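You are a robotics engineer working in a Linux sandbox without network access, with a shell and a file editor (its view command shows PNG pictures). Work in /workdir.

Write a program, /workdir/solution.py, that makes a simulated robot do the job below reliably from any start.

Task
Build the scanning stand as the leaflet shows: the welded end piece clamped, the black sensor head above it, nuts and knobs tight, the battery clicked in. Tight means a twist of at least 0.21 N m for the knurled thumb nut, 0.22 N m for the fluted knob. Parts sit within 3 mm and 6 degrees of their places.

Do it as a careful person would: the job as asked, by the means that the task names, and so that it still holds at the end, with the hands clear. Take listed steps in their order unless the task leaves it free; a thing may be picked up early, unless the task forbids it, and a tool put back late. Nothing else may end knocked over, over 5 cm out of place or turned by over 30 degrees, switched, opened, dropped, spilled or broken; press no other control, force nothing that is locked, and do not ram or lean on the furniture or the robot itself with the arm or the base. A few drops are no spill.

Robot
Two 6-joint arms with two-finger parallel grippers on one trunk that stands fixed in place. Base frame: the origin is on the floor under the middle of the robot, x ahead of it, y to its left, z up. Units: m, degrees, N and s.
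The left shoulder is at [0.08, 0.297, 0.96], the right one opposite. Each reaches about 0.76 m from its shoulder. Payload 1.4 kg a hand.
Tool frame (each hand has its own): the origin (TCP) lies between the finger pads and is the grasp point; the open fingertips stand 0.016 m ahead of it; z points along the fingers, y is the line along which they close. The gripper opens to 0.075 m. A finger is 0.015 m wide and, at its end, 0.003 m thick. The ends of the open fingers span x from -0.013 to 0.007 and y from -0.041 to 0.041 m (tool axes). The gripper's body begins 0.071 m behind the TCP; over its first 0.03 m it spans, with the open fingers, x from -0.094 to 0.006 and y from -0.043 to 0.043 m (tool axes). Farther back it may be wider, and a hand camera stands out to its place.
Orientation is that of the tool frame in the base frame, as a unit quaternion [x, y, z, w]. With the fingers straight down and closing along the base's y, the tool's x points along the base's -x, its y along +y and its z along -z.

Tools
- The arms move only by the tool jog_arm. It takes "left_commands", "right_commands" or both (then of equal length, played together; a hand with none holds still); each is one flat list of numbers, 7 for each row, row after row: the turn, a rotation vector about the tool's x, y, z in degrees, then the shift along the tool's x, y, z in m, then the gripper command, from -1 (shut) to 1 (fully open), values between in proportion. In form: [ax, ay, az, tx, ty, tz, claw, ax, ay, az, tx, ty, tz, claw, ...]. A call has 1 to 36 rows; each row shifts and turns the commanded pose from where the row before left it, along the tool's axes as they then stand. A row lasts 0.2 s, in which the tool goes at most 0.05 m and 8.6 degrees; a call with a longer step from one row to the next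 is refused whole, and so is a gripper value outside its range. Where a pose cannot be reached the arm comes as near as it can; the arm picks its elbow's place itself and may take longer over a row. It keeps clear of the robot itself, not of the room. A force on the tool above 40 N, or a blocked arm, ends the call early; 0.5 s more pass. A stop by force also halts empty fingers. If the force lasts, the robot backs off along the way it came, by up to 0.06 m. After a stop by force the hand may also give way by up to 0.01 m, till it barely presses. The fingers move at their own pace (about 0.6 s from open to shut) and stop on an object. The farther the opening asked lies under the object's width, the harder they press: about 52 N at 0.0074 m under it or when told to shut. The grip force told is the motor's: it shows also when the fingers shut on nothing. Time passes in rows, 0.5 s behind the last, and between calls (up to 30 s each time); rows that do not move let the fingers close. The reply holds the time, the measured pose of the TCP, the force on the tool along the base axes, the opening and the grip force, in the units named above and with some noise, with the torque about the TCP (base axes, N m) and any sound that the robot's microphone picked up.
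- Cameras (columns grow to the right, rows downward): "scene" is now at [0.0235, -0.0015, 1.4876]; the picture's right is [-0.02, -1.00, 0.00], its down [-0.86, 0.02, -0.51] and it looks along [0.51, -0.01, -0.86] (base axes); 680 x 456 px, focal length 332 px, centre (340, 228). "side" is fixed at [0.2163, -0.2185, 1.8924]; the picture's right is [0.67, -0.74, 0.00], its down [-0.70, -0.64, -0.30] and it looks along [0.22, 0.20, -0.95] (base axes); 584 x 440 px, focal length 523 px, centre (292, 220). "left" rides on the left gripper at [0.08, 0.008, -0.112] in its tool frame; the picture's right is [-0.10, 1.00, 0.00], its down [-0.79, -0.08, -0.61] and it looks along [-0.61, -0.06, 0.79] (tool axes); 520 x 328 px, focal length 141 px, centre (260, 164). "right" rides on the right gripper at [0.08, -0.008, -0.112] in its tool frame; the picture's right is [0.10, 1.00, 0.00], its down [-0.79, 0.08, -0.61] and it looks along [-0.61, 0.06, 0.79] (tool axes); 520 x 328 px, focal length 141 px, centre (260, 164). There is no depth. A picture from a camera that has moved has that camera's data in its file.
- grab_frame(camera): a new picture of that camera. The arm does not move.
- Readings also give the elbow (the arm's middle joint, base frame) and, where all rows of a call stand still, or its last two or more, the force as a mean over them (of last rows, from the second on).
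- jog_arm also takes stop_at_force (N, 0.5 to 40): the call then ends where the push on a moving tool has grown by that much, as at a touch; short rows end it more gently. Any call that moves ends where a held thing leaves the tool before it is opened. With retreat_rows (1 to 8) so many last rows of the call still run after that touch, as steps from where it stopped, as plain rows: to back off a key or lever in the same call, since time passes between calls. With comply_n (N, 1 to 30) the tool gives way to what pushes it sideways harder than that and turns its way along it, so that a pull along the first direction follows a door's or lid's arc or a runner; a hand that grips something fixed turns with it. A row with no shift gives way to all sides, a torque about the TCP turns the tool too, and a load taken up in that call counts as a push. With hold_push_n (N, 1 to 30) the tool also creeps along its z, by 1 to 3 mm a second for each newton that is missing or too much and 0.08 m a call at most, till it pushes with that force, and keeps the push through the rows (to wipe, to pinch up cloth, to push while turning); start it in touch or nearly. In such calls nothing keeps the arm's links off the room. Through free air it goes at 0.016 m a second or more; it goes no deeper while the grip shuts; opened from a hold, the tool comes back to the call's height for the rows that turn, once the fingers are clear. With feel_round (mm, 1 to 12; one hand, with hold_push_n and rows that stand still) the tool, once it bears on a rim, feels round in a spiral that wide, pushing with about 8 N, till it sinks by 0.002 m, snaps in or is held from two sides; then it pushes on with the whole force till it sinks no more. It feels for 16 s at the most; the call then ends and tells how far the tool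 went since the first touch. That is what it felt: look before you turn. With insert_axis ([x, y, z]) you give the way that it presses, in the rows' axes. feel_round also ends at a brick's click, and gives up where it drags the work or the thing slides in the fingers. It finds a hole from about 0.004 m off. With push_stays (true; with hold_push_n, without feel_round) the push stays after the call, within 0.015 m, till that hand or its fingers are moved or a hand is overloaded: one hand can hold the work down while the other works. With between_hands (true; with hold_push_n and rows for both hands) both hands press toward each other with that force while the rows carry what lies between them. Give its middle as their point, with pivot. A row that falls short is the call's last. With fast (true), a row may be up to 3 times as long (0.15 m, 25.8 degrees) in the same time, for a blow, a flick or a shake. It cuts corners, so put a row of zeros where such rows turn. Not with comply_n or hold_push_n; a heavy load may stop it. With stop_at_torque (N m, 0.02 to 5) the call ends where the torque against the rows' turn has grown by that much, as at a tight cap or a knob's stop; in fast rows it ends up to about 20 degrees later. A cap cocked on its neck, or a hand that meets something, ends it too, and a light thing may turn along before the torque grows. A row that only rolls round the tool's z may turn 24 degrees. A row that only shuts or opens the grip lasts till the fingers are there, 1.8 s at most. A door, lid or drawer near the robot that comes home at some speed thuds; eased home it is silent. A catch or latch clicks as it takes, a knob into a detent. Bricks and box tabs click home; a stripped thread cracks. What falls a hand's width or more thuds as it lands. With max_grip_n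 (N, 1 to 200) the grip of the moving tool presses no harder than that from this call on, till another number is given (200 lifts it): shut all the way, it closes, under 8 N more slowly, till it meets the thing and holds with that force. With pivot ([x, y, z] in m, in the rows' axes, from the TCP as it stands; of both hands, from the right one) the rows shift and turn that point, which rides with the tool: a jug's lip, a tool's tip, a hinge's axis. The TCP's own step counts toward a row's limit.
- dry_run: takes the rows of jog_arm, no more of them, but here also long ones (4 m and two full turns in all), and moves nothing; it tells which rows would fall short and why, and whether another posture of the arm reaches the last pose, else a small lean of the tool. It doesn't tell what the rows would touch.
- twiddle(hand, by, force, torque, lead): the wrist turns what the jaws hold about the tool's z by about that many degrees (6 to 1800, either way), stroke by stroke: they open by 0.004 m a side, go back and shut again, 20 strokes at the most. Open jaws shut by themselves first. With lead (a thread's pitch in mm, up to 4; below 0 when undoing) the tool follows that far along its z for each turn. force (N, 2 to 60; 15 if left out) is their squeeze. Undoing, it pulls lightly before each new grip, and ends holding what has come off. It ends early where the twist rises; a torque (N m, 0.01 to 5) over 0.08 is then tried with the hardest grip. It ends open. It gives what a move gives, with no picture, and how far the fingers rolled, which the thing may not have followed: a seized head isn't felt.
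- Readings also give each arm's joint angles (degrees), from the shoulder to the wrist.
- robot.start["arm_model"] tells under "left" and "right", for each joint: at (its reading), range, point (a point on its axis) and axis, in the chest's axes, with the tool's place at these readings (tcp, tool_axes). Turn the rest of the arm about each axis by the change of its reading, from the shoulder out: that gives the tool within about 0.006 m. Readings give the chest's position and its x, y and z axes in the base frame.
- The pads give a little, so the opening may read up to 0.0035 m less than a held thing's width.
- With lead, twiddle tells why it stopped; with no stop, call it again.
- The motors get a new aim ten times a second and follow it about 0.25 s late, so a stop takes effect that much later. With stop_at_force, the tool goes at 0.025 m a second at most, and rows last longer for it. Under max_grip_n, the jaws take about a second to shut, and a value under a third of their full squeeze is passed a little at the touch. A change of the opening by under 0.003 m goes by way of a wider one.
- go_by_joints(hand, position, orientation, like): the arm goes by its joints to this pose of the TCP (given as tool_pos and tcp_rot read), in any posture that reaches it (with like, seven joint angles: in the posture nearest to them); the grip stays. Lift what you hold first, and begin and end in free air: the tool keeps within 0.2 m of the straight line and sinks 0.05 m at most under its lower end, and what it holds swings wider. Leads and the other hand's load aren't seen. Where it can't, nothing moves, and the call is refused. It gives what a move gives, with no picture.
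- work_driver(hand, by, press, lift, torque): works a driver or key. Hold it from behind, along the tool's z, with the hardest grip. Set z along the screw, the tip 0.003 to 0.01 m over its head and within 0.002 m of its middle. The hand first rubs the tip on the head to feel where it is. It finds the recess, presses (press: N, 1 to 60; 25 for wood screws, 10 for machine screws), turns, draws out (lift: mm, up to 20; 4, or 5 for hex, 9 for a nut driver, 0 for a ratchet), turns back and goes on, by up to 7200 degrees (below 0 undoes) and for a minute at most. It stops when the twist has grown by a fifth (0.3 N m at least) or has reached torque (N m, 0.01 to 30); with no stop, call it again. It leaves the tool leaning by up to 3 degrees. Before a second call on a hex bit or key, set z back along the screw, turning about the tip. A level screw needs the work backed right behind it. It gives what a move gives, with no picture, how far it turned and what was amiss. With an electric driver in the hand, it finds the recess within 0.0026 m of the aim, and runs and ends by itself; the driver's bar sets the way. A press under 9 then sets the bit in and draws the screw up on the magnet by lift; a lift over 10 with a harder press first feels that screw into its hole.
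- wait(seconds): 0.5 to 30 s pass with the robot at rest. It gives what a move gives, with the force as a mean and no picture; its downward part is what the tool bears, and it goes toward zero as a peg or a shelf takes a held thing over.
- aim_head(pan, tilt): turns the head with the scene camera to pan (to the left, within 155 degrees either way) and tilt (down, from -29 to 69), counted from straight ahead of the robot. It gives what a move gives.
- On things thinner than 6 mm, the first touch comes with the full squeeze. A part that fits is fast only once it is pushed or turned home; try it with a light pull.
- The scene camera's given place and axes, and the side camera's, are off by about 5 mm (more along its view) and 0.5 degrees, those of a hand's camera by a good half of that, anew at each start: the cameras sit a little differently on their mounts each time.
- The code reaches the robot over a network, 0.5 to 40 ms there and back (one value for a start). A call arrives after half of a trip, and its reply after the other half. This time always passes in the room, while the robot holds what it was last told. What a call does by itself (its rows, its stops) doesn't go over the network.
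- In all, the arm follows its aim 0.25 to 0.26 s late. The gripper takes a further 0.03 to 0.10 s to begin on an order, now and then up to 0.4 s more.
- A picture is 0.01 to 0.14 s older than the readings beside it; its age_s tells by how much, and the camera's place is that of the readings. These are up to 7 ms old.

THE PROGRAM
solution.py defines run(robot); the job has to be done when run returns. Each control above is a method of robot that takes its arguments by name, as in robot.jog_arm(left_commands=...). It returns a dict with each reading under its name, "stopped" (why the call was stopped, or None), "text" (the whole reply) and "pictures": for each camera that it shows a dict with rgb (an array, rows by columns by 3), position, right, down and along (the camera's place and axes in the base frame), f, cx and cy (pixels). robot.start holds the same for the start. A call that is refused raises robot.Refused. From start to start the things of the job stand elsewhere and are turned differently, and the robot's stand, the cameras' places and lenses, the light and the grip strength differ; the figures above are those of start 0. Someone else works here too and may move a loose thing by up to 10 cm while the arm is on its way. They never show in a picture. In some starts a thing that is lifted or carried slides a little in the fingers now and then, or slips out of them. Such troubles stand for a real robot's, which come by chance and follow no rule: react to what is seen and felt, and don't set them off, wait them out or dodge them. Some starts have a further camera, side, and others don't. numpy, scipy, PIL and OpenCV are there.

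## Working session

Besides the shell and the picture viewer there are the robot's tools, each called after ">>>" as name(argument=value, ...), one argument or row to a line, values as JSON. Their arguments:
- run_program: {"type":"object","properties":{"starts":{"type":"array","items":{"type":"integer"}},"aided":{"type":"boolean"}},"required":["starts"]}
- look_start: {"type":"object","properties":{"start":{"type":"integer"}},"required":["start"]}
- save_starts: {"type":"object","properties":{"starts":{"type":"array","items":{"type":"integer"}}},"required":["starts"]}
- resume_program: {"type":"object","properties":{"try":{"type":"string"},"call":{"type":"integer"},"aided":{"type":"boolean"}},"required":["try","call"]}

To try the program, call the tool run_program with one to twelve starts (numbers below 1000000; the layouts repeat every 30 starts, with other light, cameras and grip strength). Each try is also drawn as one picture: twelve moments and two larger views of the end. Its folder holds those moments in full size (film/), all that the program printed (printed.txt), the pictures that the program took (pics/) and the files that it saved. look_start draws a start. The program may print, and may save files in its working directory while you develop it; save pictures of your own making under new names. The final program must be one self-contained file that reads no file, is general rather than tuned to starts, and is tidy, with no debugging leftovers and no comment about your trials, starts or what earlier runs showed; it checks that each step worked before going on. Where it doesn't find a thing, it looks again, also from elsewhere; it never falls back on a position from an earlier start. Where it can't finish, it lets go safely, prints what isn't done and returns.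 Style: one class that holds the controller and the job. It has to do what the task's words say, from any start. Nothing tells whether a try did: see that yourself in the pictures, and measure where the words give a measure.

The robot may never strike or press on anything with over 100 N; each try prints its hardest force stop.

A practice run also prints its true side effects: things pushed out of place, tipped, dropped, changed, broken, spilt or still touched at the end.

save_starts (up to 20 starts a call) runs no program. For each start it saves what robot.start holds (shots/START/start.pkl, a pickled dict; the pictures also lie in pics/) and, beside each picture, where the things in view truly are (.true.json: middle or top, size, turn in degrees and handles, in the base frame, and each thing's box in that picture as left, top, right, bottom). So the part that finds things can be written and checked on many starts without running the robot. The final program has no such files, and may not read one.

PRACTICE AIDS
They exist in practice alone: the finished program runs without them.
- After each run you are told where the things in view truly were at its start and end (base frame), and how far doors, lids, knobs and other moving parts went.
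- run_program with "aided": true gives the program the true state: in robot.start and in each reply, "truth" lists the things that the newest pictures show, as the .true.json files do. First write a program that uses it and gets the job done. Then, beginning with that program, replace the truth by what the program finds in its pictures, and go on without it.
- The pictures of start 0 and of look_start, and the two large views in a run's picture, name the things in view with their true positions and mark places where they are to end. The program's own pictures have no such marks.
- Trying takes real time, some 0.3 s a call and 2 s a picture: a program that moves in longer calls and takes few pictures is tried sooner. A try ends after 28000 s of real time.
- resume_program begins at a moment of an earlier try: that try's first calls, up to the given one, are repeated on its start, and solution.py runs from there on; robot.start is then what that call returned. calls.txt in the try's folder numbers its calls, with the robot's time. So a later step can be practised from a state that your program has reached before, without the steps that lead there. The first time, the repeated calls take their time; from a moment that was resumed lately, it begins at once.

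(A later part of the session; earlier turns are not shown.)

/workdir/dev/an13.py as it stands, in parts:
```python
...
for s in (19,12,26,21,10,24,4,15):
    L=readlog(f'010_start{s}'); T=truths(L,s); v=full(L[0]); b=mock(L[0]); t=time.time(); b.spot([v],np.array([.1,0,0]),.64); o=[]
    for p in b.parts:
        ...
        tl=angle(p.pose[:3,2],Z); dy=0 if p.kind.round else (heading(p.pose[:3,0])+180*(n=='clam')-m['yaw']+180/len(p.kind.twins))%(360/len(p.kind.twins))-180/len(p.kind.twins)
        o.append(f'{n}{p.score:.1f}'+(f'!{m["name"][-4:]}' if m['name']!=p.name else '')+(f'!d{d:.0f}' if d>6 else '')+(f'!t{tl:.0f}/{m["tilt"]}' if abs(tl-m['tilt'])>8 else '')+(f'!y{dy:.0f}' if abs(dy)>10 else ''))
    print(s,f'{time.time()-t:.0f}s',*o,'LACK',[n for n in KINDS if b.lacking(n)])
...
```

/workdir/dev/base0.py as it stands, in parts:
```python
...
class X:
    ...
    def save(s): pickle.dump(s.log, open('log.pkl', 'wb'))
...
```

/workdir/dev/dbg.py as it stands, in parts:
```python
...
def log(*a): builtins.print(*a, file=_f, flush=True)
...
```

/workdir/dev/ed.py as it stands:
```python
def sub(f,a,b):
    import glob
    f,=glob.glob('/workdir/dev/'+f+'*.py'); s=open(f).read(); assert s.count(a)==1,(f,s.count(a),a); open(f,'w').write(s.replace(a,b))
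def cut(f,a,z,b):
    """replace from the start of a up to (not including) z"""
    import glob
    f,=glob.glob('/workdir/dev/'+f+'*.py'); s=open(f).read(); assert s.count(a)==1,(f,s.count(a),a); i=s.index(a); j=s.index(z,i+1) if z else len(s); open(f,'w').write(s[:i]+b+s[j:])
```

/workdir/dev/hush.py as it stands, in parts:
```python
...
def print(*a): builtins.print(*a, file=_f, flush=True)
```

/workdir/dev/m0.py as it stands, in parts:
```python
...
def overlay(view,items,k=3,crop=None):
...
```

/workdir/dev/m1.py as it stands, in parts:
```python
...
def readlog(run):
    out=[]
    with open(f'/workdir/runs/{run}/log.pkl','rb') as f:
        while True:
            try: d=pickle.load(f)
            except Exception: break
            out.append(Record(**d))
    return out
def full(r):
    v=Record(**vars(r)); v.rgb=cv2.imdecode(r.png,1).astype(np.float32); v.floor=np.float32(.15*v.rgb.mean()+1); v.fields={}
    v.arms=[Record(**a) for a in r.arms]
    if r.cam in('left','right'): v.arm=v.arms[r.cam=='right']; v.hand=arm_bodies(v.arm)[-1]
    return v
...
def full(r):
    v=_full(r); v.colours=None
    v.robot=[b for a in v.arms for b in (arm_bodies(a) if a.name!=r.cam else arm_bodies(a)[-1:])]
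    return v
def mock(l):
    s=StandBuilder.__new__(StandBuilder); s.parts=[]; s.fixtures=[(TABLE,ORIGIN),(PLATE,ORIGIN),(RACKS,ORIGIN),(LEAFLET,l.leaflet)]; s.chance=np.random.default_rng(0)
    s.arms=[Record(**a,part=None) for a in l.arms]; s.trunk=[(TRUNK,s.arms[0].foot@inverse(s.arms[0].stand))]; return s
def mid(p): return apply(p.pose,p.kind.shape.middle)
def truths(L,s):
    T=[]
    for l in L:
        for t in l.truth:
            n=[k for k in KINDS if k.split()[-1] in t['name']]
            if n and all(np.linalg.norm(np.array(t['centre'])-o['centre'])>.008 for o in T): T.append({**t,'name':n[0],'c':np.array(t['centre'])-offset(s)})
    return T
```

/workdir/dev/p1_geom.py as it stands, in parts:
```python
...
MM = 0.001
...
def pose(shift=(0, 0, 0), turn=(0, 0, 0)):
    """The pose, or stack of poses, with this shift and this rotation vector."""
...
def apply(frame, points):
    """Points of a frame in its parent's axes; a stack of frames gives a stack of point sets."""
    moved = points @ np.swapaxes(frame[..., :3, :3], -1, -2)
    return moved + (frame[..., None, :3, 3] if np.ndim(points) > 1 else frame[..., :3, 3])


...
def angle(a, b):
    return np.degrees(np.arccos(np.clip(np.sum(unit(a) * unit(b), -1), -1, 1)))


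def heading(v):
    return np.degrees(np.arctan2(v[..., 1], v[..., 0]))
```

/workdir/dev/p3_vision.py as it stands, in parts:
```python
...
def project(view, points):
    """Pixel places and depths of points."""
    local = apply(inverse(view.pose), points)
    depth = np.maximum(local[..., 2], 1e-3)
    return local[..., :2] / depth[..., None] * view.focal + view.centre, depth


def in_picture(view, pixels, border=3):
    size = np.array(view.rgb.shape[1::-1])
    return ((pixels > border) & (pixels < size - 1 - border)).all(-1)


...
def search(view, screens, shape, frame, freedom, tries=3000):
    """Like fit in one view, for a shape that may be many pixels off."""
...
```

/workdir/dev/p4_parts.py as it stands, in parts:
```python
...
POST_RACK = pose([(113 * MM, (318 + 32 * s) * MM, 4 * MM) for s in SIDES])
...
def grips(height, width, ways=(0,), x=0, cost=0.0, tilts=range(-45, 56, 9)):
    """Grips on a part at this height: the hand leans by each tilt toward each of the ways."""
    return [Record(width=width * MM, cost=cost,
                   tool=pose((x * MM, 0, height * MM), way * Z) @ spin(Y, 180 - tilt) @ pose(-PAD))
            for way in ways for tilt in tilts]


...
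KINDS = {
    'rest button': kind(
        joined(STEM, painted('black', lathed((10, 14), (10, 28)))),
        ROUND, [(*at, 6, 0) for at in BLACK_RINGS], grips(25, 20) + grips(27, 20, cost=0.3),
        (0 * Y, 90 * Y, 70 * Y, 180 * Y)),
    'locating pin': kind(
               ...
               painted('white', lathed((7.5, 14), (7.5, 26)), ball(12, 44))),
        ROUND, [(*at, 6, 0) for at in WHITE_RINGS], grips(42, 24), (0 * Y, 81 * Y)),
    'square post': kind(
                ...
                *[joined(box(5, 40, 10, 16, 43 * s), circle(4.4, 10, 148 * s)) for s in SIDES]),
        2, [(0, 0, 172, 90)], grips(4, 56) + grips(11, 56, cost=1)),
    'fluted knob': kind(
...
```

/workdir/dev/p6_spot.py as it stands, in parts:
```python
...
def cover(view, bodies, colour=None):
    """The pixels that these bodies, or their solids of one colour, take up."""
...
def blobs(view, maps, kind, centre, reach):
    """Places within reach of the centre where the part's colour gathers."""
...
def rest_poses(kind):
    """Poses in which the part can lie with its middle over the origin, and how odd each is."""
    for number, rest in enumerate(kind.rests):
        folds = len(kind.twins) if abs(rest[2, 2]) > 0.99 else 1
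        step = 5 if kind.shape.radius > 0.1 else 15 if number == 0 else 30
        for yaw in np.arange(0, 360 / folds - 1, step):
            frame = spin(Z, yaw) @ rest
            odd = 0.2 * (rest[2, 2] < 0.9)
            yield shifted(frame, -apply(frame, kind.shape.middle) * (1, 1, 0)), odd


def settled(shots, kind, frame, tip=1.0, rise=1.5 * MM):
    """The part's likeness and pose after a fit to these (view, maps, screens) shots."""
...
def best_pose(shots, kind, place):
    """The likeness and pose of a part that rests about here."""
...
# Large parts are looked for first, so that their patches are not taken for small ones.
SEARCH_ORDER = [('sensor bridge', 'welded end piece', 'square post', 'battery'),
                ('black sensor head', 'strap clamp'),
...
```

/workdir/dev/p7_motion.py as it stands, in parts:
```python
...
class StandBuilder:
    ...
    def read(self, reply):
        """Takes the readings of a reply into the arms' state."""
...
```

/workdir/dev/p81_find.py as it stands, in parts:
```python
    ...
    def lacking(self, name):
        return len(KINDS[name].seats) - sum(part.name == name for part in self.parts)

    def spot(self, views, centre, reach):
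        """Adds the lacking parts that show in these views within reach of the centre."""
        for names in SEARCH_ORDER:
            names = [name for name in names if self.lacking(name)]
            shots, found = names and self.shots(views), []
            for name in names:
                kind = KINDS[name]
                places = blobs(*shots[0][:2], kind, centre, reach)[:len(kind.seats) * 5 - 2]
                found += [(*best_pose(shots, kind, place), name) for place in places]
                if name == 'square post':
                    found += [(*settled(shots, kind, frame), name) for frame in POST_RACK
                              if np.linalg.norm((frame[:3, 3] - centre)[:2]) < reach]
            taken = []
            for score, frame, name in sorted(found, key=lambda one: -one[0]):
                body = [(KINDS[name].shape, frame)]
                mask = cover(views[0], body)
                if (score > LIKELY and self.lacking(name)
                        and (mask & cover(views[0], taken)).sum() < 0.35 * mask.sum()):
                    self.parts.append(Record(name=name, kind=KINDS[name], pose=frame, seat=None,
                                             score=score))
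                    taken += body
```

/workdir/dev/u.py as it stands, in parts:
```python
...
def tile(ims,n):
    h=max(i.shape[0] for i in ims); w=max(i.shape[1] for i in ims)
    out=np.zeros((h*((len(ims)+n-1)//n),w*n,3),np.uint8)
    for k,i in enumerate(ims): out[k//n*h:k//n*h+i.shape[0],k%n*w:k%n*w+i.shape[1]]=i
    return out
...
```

```bash
cd /workdir/dev; rm -f ../v/*; python3 - <<'E'
from ed import *
sub('p4',"grips(42, 24), (0 * Y, 81 * Y)),","grips(42, 24), (0 * Y, 81 * Y, 48 * Y)),")
sub('p4',"grips(11, 56, cost=1)),","grips(11, 56, cost=1), (0 * X, 20 * X)),")
sub('p6',"odd = 0.2 * (rest[2, 2] < 0.9)","odd = 0.25 * (rest[2, 2] < 0.9)")
cut('p6','SEARCH_ORDER = [',None,'''SEARCH_ORDER = [('sensor bridge', 'welded end piece', 'battery'),
                ('black sensor head', 'strap clamp'),
                ('fluted knob', 'rest button', 'knurled thumb nut', 'locating pin',
                 'reference target'),
                ('square post',)]


def middle_of(part):
    return apply(part.pose, part.kind.shape.middle)


def apart(a, b):
    """The level distance between points."""
    return np.linalg.norm((a - b)[..., :2], axis=-1)


''')
cut('p81','    def spot(',None,'''    def spot(self, views, centre, reach, wanted):
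        """Adds the parts of the wanted kinds that show within reach of the centre."""
        def add(name, score, frame):
            self.parts.append(Record(name=name, kind=KINDS[name], pose=frame, seat=None,
                                     score=score + 0.5 * len(views)))

        for frame in POST_RACK if 'square post' in wanted else ():
            vacant = all(apart(part.pose[:3, 3], frame[:3, 3]) > 0.015 for part in self.parts)
            if vacant and apart(frame[:3, 3], centre) < reach:
                score, frame = settled(self.shots(views), KINDS['square post'], frame)
                if score > 0.2:
                    add('square post', score + 1, frame)
        for names in SEARCH_ORDER:
            names = [name for name in names
                     if name in wanted and (self.lacking(name) or name != 'square post')]
            shots, found, taken = names and self.shots(views), [], []
            for name in names:
                kind = KINDS[name]
                for place in blobs(*shots[0][:2], kind, centre, reach)[:len(kind.seats) * 5 - 2]:
                    score, frame = best_pose(shots, kind, place)
                    size = cover(views[0], [(kind.shape, frame)], kind.colour).sum() + 1
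                    if score > LIKELY:
                        found.append((score + 0.3 * np.log(size), score, frame, name))
            for _, score, frame, name in sorted(found, key=lambda one: -one[0]):
                body = [(KINDS[name].shape, frame)]
                mask = cover(views[0], body)
                if (mask & cover(views[0], taken)).sum() < 0.35 * mask.sum():
                    add(name, score, frame)
                    taken += body
            for name in names:
                while self.lacking(name) < 0:
                    self.drop_from_list(min(self.loose(name), key=lambda part: part.score))

    def loose(self, name=None):
        return [part for part in self.parts if part.seat is None and name in (None, part.name)
                and not any(part is arm.part for arm in self.arms)]

    def drop_from_list(self, part):
        self.parts = [other for other in self.parts if other is not part]

    def shows(self, views, part):
        """How much the views look like the part where it is thought to be."""
        return settled(self.shots(views, part), part.kind, part.pose)[0]

    def renew(self, views, centre, reach):
        """Finds the loose parts round this point afresh; hidden ones are kept as they were."""
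        stale = [part for part in self.loose() if apart(middle_of(part), centre) < reach]
        for part in stale:
            self.drop_from_list(part)
        colours = [part.kind.colour for part in stale]
        self.spot(views, centre, reach + 0.02, [name for name in KINDS if self.lacking(name)
                                                or KINDS[name].colour in colours])
        for part in stale:
            alone = all(apart(middle_of(part), middle_of(other)) > 0.02 for other in self.loose())
            if alone and self.lacking(part.name) and self.shows(views, part) > -0.35:
                part.score = 0
                self.parts.append(part)

    def measure(self, views, part):
        """Fits a part closely, and lets it lean or stand higher if the views ask for that."""
        shots = self.shots(views, part)
        score, part.pose = settled(shots, part.kind, part.pose, tip=0.3)
        free_score, free = settled(shots, part.kind, part.pose, tip=15, rise=10 * MM)
        free_score, free = settled(shots, part.kind, free, tip=15, rise=10 * MM)
        if free_score > score and angle(free[:3, 2], part.pose[:3, 2]) > 4:
            part.pose = free

''')
E
cat > an14.py <<'E'
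from m1 import *
ims=[]
for s in map(int,sys.argv[1:]):
    L=readlog(f'010_start{s}'); T=truths(L,s); b=mock(L[0]); b.spot([full(L[0])],np.array([.1,0,0]),.64,KINDS); o=[]; k=15; t0=time.time()
    txt=open(f'../runs/010_start{s}/out.txt').read().split('\n'); J=[]
    for ln in txt:
        if ln[:1].isalpha() and '[' in ln and not ln.startswith(('leaf','ERR')): J.append([])
        elif 'look#' in ln and J: J[-1].append(int(ln.split('#')[1].split()[0]))
    for m,j in zip(T,J):
        if len(j)<2: continue
        V=[full(L[i]) for i in j]; b.renew(V,m['c']+[.004,.004,0],.04); n=m['name'].split()[-1][:4]
        p=min(b.parts,key=lambda p:np.linalg.norm(m['c']-mid(p))); b.measure(V,p); d=(mid(p)-m['c'])*1e3
        tl=angle(p.pose[:3,2],Z); dy=0 if p.kind.round else (heading(p.pose[:3,0])+180*(n=='clam')-m['yaw']+180/len(p.kind.twins))%(360/len(p.kind.twins))-180/len(p.kind.twins)
        e=(f'!{p.name[-4:]}' if m['name']!=p.name else '')+(f'!d{d.round().astype(int).tolist()}'.replace(' ','') if np.linalg.norm(d)>2.5 else '')+(f'!t{tl:.0f}/{m["tilt"]}' if abs(tl-m['tilt'])>3 else '')+(f'!y{dy:.0f}' if abs(dy)>3 else '')
        o.append(f'{n}{p.score-1:.1f}'+e)
        if e and (np.linalg.norm(d)>4 or '!t' in e or '!y' in e): ims+=[cv2.putText(overlay(v,[(p.kind.shape,p.pose,[v.hand])],3 if p.kind.shape.radius<.04 else 1,(m['c'],75)),f'{s}{n}',(2,12),0,.45,(255,0,255)) for v in V]
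    print(s,f'{time.time()-t0:.0f}s',*o,'LACK',[n for n in KINDS if b.lacking(n)])
u.save('a'+sys.argv[1],u.tile(ims,8))
E
export OMP_NUM_THREADS=1; python3 an14.py 19 12 26 & python3 an14.py 21 24 15; wait
```

```text
19 20s butt1.1 butt1.5!idge!d[-43,-128,8]!t0/89!y20 butt1.5 pin1.5 pin1.5 targ-1.0 targ-1.0 piec0.7!d[3,-2,3] clam1.2 clam1.4 post1.7 post1.7 brid0.9!d[5,4,-12] head1.1!d[0,7,0] nut1.7 nut1.5 LACK ['rest button']
12 17s butt1.3 butt1.3!d[0,0,-3] butt1.4 pin1.7 pin1.4 targ1.3!tton!d[122,-35,-24]!t4/0 targ1.1!t47/44 piec1.0!d[1,6,0] clam1.0 clam1.6 post1.8 post1.9 brid0.9!d[6,1,-12] head1.3 nut1.8 nut1.7 LACK ['reference target']
26 22s butt0.9!d[9,-1,3] butt1.5 butt0.9!d[7,-1,-2] pin-1.0!lamp!d[32,-11,-7]!y14 pin1.6 targ0.9!d[-1,-1,-2] targ0.9!tton!d[-10,80,-13]!t9/0 piec1.0!d[1,5,-1]!y174 clam0.9!d[-1,-2,-3] clam1.1 post1.9 post2.1 brid1.2!d[0,-1,-3] head1.4!d[1,-2,0] nut1.7 nut1.2 LACK ['reference target']
21 21s butt1.2!d[0,0,-3]!t4/0 butt1.0!d[3,2,-2] butt1.0 pin1.4 pin1.7!d[1,0,-3] targ0.8! nut!d[1,-75,-21] targ-1.0!d[18,8,-6]!t45/0 piec0.8!d[8,2,1] clam1.6 clam1.0 post1.6!d[0,-3,0] post1.7 brid0.9!d[6,3,-11] head1.3 nut1.7 nut1.7 LACK []
24 17s butt1.3 butt1.4 butt1.3 pin1.3 pin1.5 targ0.9 targ1.0 piec0.8!d[-7,2,-1] clam1.6 clam1.7 post1.9 post2.0 brid0.7!d[7,-1,-13] head1.1 nut1.7 nut1.7 LACK []
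15 22s butt1.2 butt-1.0!d[3,2,1]!t7/0 butt1.5!d[0,0,-3] pin1.0 pin-1.0!d[-4,-2,-1] targ-1.0!d[11,15,-4]!t48/0 targ-1.0! pin!d[17,50,-10]!t11/0 piec0.9 clam1.5 clam1.7!d[3,0,0] post1.8!d[3,0,2] post-1.0 brid1.1!d[0,-1,-9]!t16/0 head1.0 nut1.7!lamp!d[17,-149,3]!t5/0!y64 nut-1.0!d[-2,-2,0] LACK ['knurled thumb nut', 'reference target']
```

```bash
cd /workdir/v; python3 -c "
import cv2,numpy as np
a=np.vstack([cv2.imread('a19.png'),cv2.imread('a21.png')]); cv2.imwrite('a.png',a); print(a.shape)"
```

```text
(1200, 1200, 3)
```

View /workdir/v/a.png

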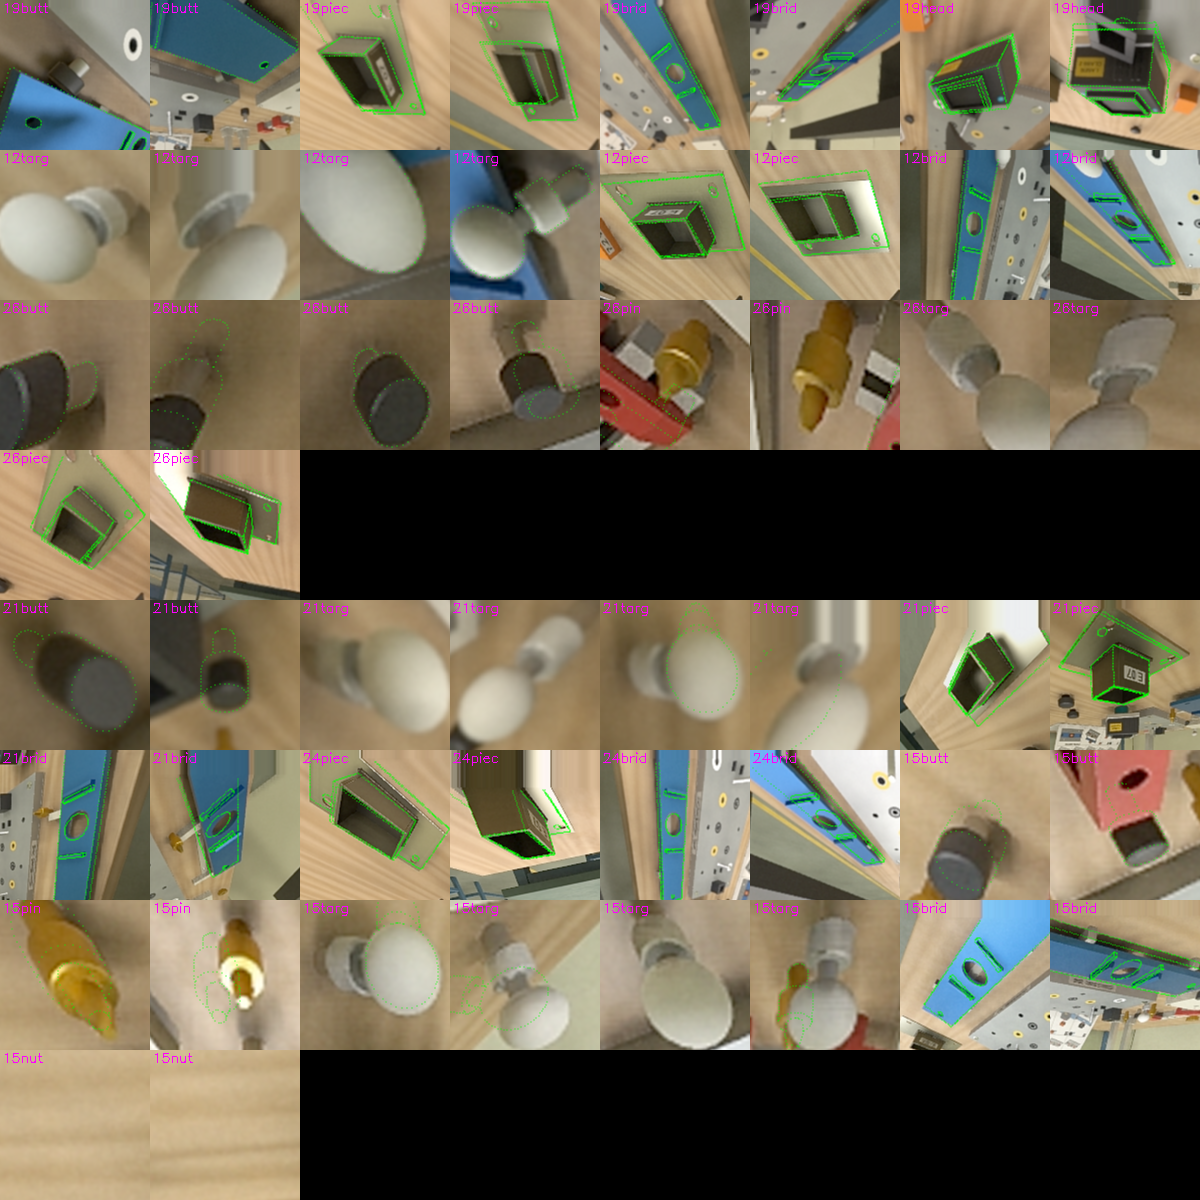

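```bash
cd /workdir/dev; cat > an15.py <<'E'
from m1 import *
np.set_printoptions(precision=1)
for s in (19,12,26,21,24,15):
    L=readlog(f'010_start{s}'); T=truths(L,s); o=[]
    for i,l in enumerate(L[1:],1):
        v=full(l); E=[]
        for t in T:
            k=KINDS[t['name']]
            if t['tilt'] or not k.round or np.linalg.norm(t['c']-v.pose[:3,3])>.25: continue
            F=pose(t['c'])@pose(-k.shape.middle); F[2,3]=0; px,d=project(v,apply(F,k.shape.points))
            if not in_picture(v,px).all() or px[:,1].max()>150 or d.min()<.05: continue
            B=np.zeros((6,2)); B[:3]=np.linalg.svd((t['c']-v.pose[:3,3])[None])[2][1:].T*.005
            r=search(v,[v.hand],k.shape,F,B,300)
            if r.found>.7: E.append((r.pose-F)[:3,3]*1e3)
        if E:
            e=np.median(E,0); o.append(f'{np.linalg.norm(e):.1f}'+'a'*v.anchored)
            if np.linalg.norm(e)>3: print('   ',i,v.anchored,e,v.arm.joints,v.arm.command-v.arm.joints)
    print(s,*o)
E
python3 an15.py
```

```text
19 0.6a 1.0 0.2 0.1 1.1 0.5a 1.5 0.6a 0.4 0.2 0.6 0.6 0.7a 1.7
12 1.8a 0.4a 2.5a 1.7a 1.4a 0.7a 1.7 1.5a 0.6a 1.9a 1.2a 1.5a 2.0a
    15 False [ 5.8  0.9  5.8] [ 16.4  74.2 -39.3 -99.1 -34.8  64.4] [-0.1  1.5 -1.6 -0.3 -0.5  0.6]
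    16 False [ 10.6   2.8  10.0] [-13.9  78.1 -64.3 -66.5  53.5  55.7] [-0.1  0.3  0.5 -0.5  0.3 -0.1]
    19 False [ 2.7 -0.5  2.6] [-32.0  47.2 -12.5 -65.2  18.2 -10.2] [ 0.2 -1.1  0.1  0.0 -0.5 -0.6]
    21 False [-4.4 -0.8 -3.8] [  7.5  21.1  29.1 -59.9  10.0  49.0] [ 0.1  0.5 -0.3  0.2  0.3  0.5]
    25 False [-1.8 -1.3 -2.1] [  3.8  34.9   8.1 -67.8  12.1  79.0] [-0.1  0.9 -0.7 -0.8  0.2  0.6]
    28 False [ 1.4  0.3  3.0] [-17.6  63.5 -32.9 -97.2  16.2  20.6] [-0.0  1.2 -0.5 -0.6  0.2  0.5]
    32 False [-2.6 -0.3 -4.0] [-21.2  30.4  18.5 -80.4  48.7  64.6] [-0.1  0.8 -0.5 -0.1  0.3  0.4]
26 8.3 14.8 0.4a 1.9a 3.8 0.8a 5.9 0.8a 1.3a 1.0a 3.0 0.5a 2.2a 3.3 0.8a 4.8 1.1 2.9 1.0 1.8 1.8 1.2a
    18 False [ 3.0  1.6  0.6] [-21.3  70.0 -55.9 -71.9  22.5 -36.9] [ 0.3  0.7 -0.1  0.1 -0.7 -0.4]
21 1.5a 0.7a 1.9a 0.8a 1.7a 3.4 1.2 1.1a 1.7a 1.7a 0.8a 1.5a 1.4a 1.3a 1.7a
24 0.4a 0.7 1.8 0.6a 0.7 0.8a 0.8 1.3a 1.2a 0.2 2.2
    19 False [ 6.8  1.6  6.1] [  9.9  43.4  -4.1 -66.5   0.2  29.5] [-0.4  0.9 -0.6 -0.5  0.6  0.7]
    24 False [ 3.0  1.1  2.2] [-13.6  46.8  -3.4 -88.8  60.0  65.3] [-0.3  1.1  0.4 -0.9  0.7  0.4]
    26 True [ 7.6  1.1  0.2] [  4.7  54.9 -43.2  -9.5 -32.5 -97.9] [ 0.3  0.8 -0.3  0.4 -0.5 -0.7]
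    28 False [ 2.7  2.4  3.1] [ 11.3  64.1 -43.1 -10.0  43.9  82.2] [ 0.1  0.8  0.3  0.1  0.5  0.9]
    34 False [ 3.3  0.0  0.3] [ -5.5  49.8 -22.8 -26.4  46.9 101.3] [-0.3  1.0 -0.6  0.3  0.6  0.8]
    37 False [ 3.3 -0.2 -0.3] [ 14.9  45.4 -29.6 -15.8   2.6  93.3] [-0.2  0.3  0.2 -0.0  0.5  0.2]
15 1.1a 0.4a 9.3 2.3a 1.2a 2.9a 1.2a 3.9 0.5a 7.7a 2.0 4.8 0.9a 1.8a 0.2a 3.3 2.1 3.3 1.4
```

```bash
cd /workdir; ls dev; wc -l dev/p*.py; cat dev/p1_*.py dev/p2_*.py
```

```text
an1.py
an10.py
an11.py
an12.py
an13.py
an14.py
an15.py
an2.py
an3.py
an4.py
an5.py
an6.py
an7.py
an8.py
an9.py
avg.py
base0.py
build.sh
dbg.py
e1.py
e2.py
e3.py
e4.py
e5.py
e6.py
ed.py
fake.py
hush.py
kin.pkl
leaf.py
m0.py
m1.py
o3.txt
o5.txt
o7.txt
p1_geom.py
p2_shapes.py
p3_vision.py
p4_parts.py
p5_arm.py
p6_spot.py
p7_motion.py
p80_calib.py
p81_find.py
u.py
   88 dev/p1_geom.py
   86 dev/p2_shapes.py
  209 dev/p3_vision.py
  110 dev/p4_parts.py
  188 dev/p5_arm.py
  173 dev/p6_spot.py
  204 dev/p7_motion.py
  110 dev/p80_calib.py
   84 dev/p81_find.py
 1252 total
"""Builds the scanning stand with two arms, guided by the head and hand cameras.

Poses are 4 x 4 matrices in metres, shapes are written in millimetres, angles in degrees.
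"""
from functools import cache
from types import SimpleNamespace as Record

import cv2
import numpy as np
from scipy.sparse.csgraph import dijkstra
from scipy.spatial import ConvexHull
from scipy.spatial.transform import Rotation

MM = 0.001
X, Y, Z = np.eye(3)
ORIGIN = np.eye(4)


# ------------------------------------------------------------------ poses

def unit(v):
    return v / np.maximum(np.linalg.norm(v, axis=-1, keepdims=True), 1e-12)


def pose(shift=(0, 0, 0), turn=(0, 0, 0)):
    """The pose, or stack of poses, with this shift and this rotation vector."""
    shift, turn = np.broadcast_arrays(np.asarray(shift, float), np.asarray(turn, float))
    out = np.zeros(shift.shape[:-1] + (4, 4))
    turned = Rotation.from_rotvec(np.radians(turn.reshape(-1, 3)))
    out[..., :3, :3] = turned.as_matrix().reshape(shift.shape + (3,))
    out[..., :3, 3] = shift
    out[..., 3, 3] = 1
    return out


def spin(axis, degrees):
    return pose(turn=np.multiply.outer(degrees, axis))


def small_motion(six):
    return pose(six[..., :3], six[..., 3:])


def inverse(frame):
    out = np.zeros_like(frame)
    out[..., :3, :3] = np.swapaxes(frame[..., :3, :3], -1, -2)
    out[..., :3, 3] = -np.einsum('...ij,...j->...i', out[..., :3, :3], frame[..., :3, 3])
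    out[..., 3, 3] = 1
    return out


def apply(frame, points):
    """Points of a frame in its parent's axes; a stack of frames gives a stack of point sets."""
    moved = points @ np.swapaxes(frame[..., :3, :3], -1, -2)
    return moved + (frame[..., None, :3, 3] if np.ndim(points) > 1 else frame[..., :3, 3])


def shifted(frame, shift):
    out = frame.copy()
    out[..., :3, 3] += shift
    return out


def about(point, motion):
    """The motion, taken about this point."""
    return pose(point) @ motion @ pose(-np.asarray(point))


def turn_between(start, end):
    """The rotation vector, in the parent's axes, that turns start into end."""
    return Rotation.from_matrix(end[:3, :3] @ start[:3, :3].T).as_rotvec(degrees=True)


def between(start, end, shares):
    """Poses on the straight way from start to end."""
    out = pose(turn=np.outer(shares, turn_between(start, end))) @ start
    out[:, :3, 3] = start[:3, 3] + np.outer(shares, end[:3, 3] - start[:3, 3])
    return out


def angle(a, b):
    return np.degrees(np.arccos(np.clip(np.sum(unit(a) * unit(b), -1), -1, 1)))


def heading(v):
    return np.degrees(np.arctan2(v[..., 1], v[..., 0]))


# ----------------------------------------------------------------- shapes
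# A shape is a set of convex solids and a table of edge samples. Each sample holds its place,
# its tangent, the normals of the two faces that meet there, and the length that it stands for.

def edge_samples(start, end, normal_a, normal_b, step=1.5):
    length = np.linalg.norm(end - start)
    count = max(1, round(length / step))
    places = start + np.outer((np.arange(count) + 0.5) / count, end - start)
    rest = np.r_[(end - start) / length, normal_a, normal_b, length / count * MM]
    return np.c_[places * MM, np.tile(rest, (count, 1))]


def solid(points, step=1.5):
    """The convex solid round these points."""
    points = np.asarray(points, float)
    hull = ConvexHull(points)
    normals, edges = hull.equations[:, :3], []
    for face, (corners, neighbours) in enumerate(zip(hull.simplices, hull.neighbors)):
        for k, other in enumerate(neighbours):
            if other > face and normals[face] @ normals[other] < 0.9999:
                ends = points[np.delete(corners, k)]
                edges.append(edge_samples(*ends, normals[face], normals[other], step))
    planes = np.unique(hull.equations.round(5), axis=0) * [1, 1, 1, MM]
    corners = points[hull.vertices] * MM
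    one = Record(corners=corners, planes=planes, colour=None, half=np.ptp(corners, axis=0) / 2,
                 middle=(corners.min(0) + corners.max(0)) / 2, round=len(corners) > 30)
    return Record(edges=np.vstack(edges), solids=[one])


def corners_of(xs, ys, zs):
    return np.stack(np.meshgrid(xs, ys, zs, indexing='ij'), -1).reshape(-1, 3).astype(float)


def box(length, width, low, high, x=0, y=0, step=1.5):
    xs, ys = (x - length / 2, x + length / 2), (y - width / 2, y + width / 2)
    return solid(corners_of(xs, ys, (low, high)), step)


def rim(radius, z, x=0, y=0, count=24):
    turns = np.arange(count) * 2 * np.pi / count
    radius = radius * 2 / (1 + np.cos(np.pi / count))
    return np.c_[x + radius * np.cos(turns), y + radius * np.sin(turns), np.full(count, z)]


def lathed(*profile, x=0, y=0):
    """The round solid through these (radius, height) pairs."""
    return solid(np.vstack([rim(radius, z, x, y, 32) for radius, z in profile]))


def ball(radius, z):
    slopes = np.radians(np.linspace(-82, 82, 12))
    return lathed(*zip(radius * np.cos(slopes), z + radius * np.sin(slopes)))


def drawn(points, normal=Z, closed=True):
    """A line on a face: the rim of a hole or the border of a marking."""
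    points = np.asarray(points, float)
    ends = np.roll(points, -1, 0) if closed else points[1:]
    edges = [edge_samples(a, b, normal, normal) for a, b in zip(points, ends)]
    return Record(edges=np.vstack(edges), solids=[])


def circle(radius, z, x=0, y=0, normal=Z):
    return drawn(rim(radius, z, x, y), normal)


def window(length, width, z, x=0, y=0):
    signs = np.array([(1, 1), (1, -1), (-1, -1), (-1, 1)])
    return drawn(np.c_[signs * (length / 2, width / 2) + (x, y), np.full(4, z)])


def painted(colour, *pieces):
    shape = joined(*pieces)
    shape.solids = [Record(**{**vars(one), 'colour': colour}) for one in shape.solids]
    return shape


def joined(*pieces):
    shape = Record(edges=np.vstack([piece.edges for piece in pieces]),
                   solids=[one for piece in pieces for one in piece.solids])
    shape.points = np.vstack([one.corners for one in shape.solids] or [shape.edges[:, :3]])
    shape.middle = (shape.points.min(0) + shape.points.max(0)) / 2
    shape.radius = np.linalg.norm(shape.points - shape.middle, axis=1).max()
    return shape
```

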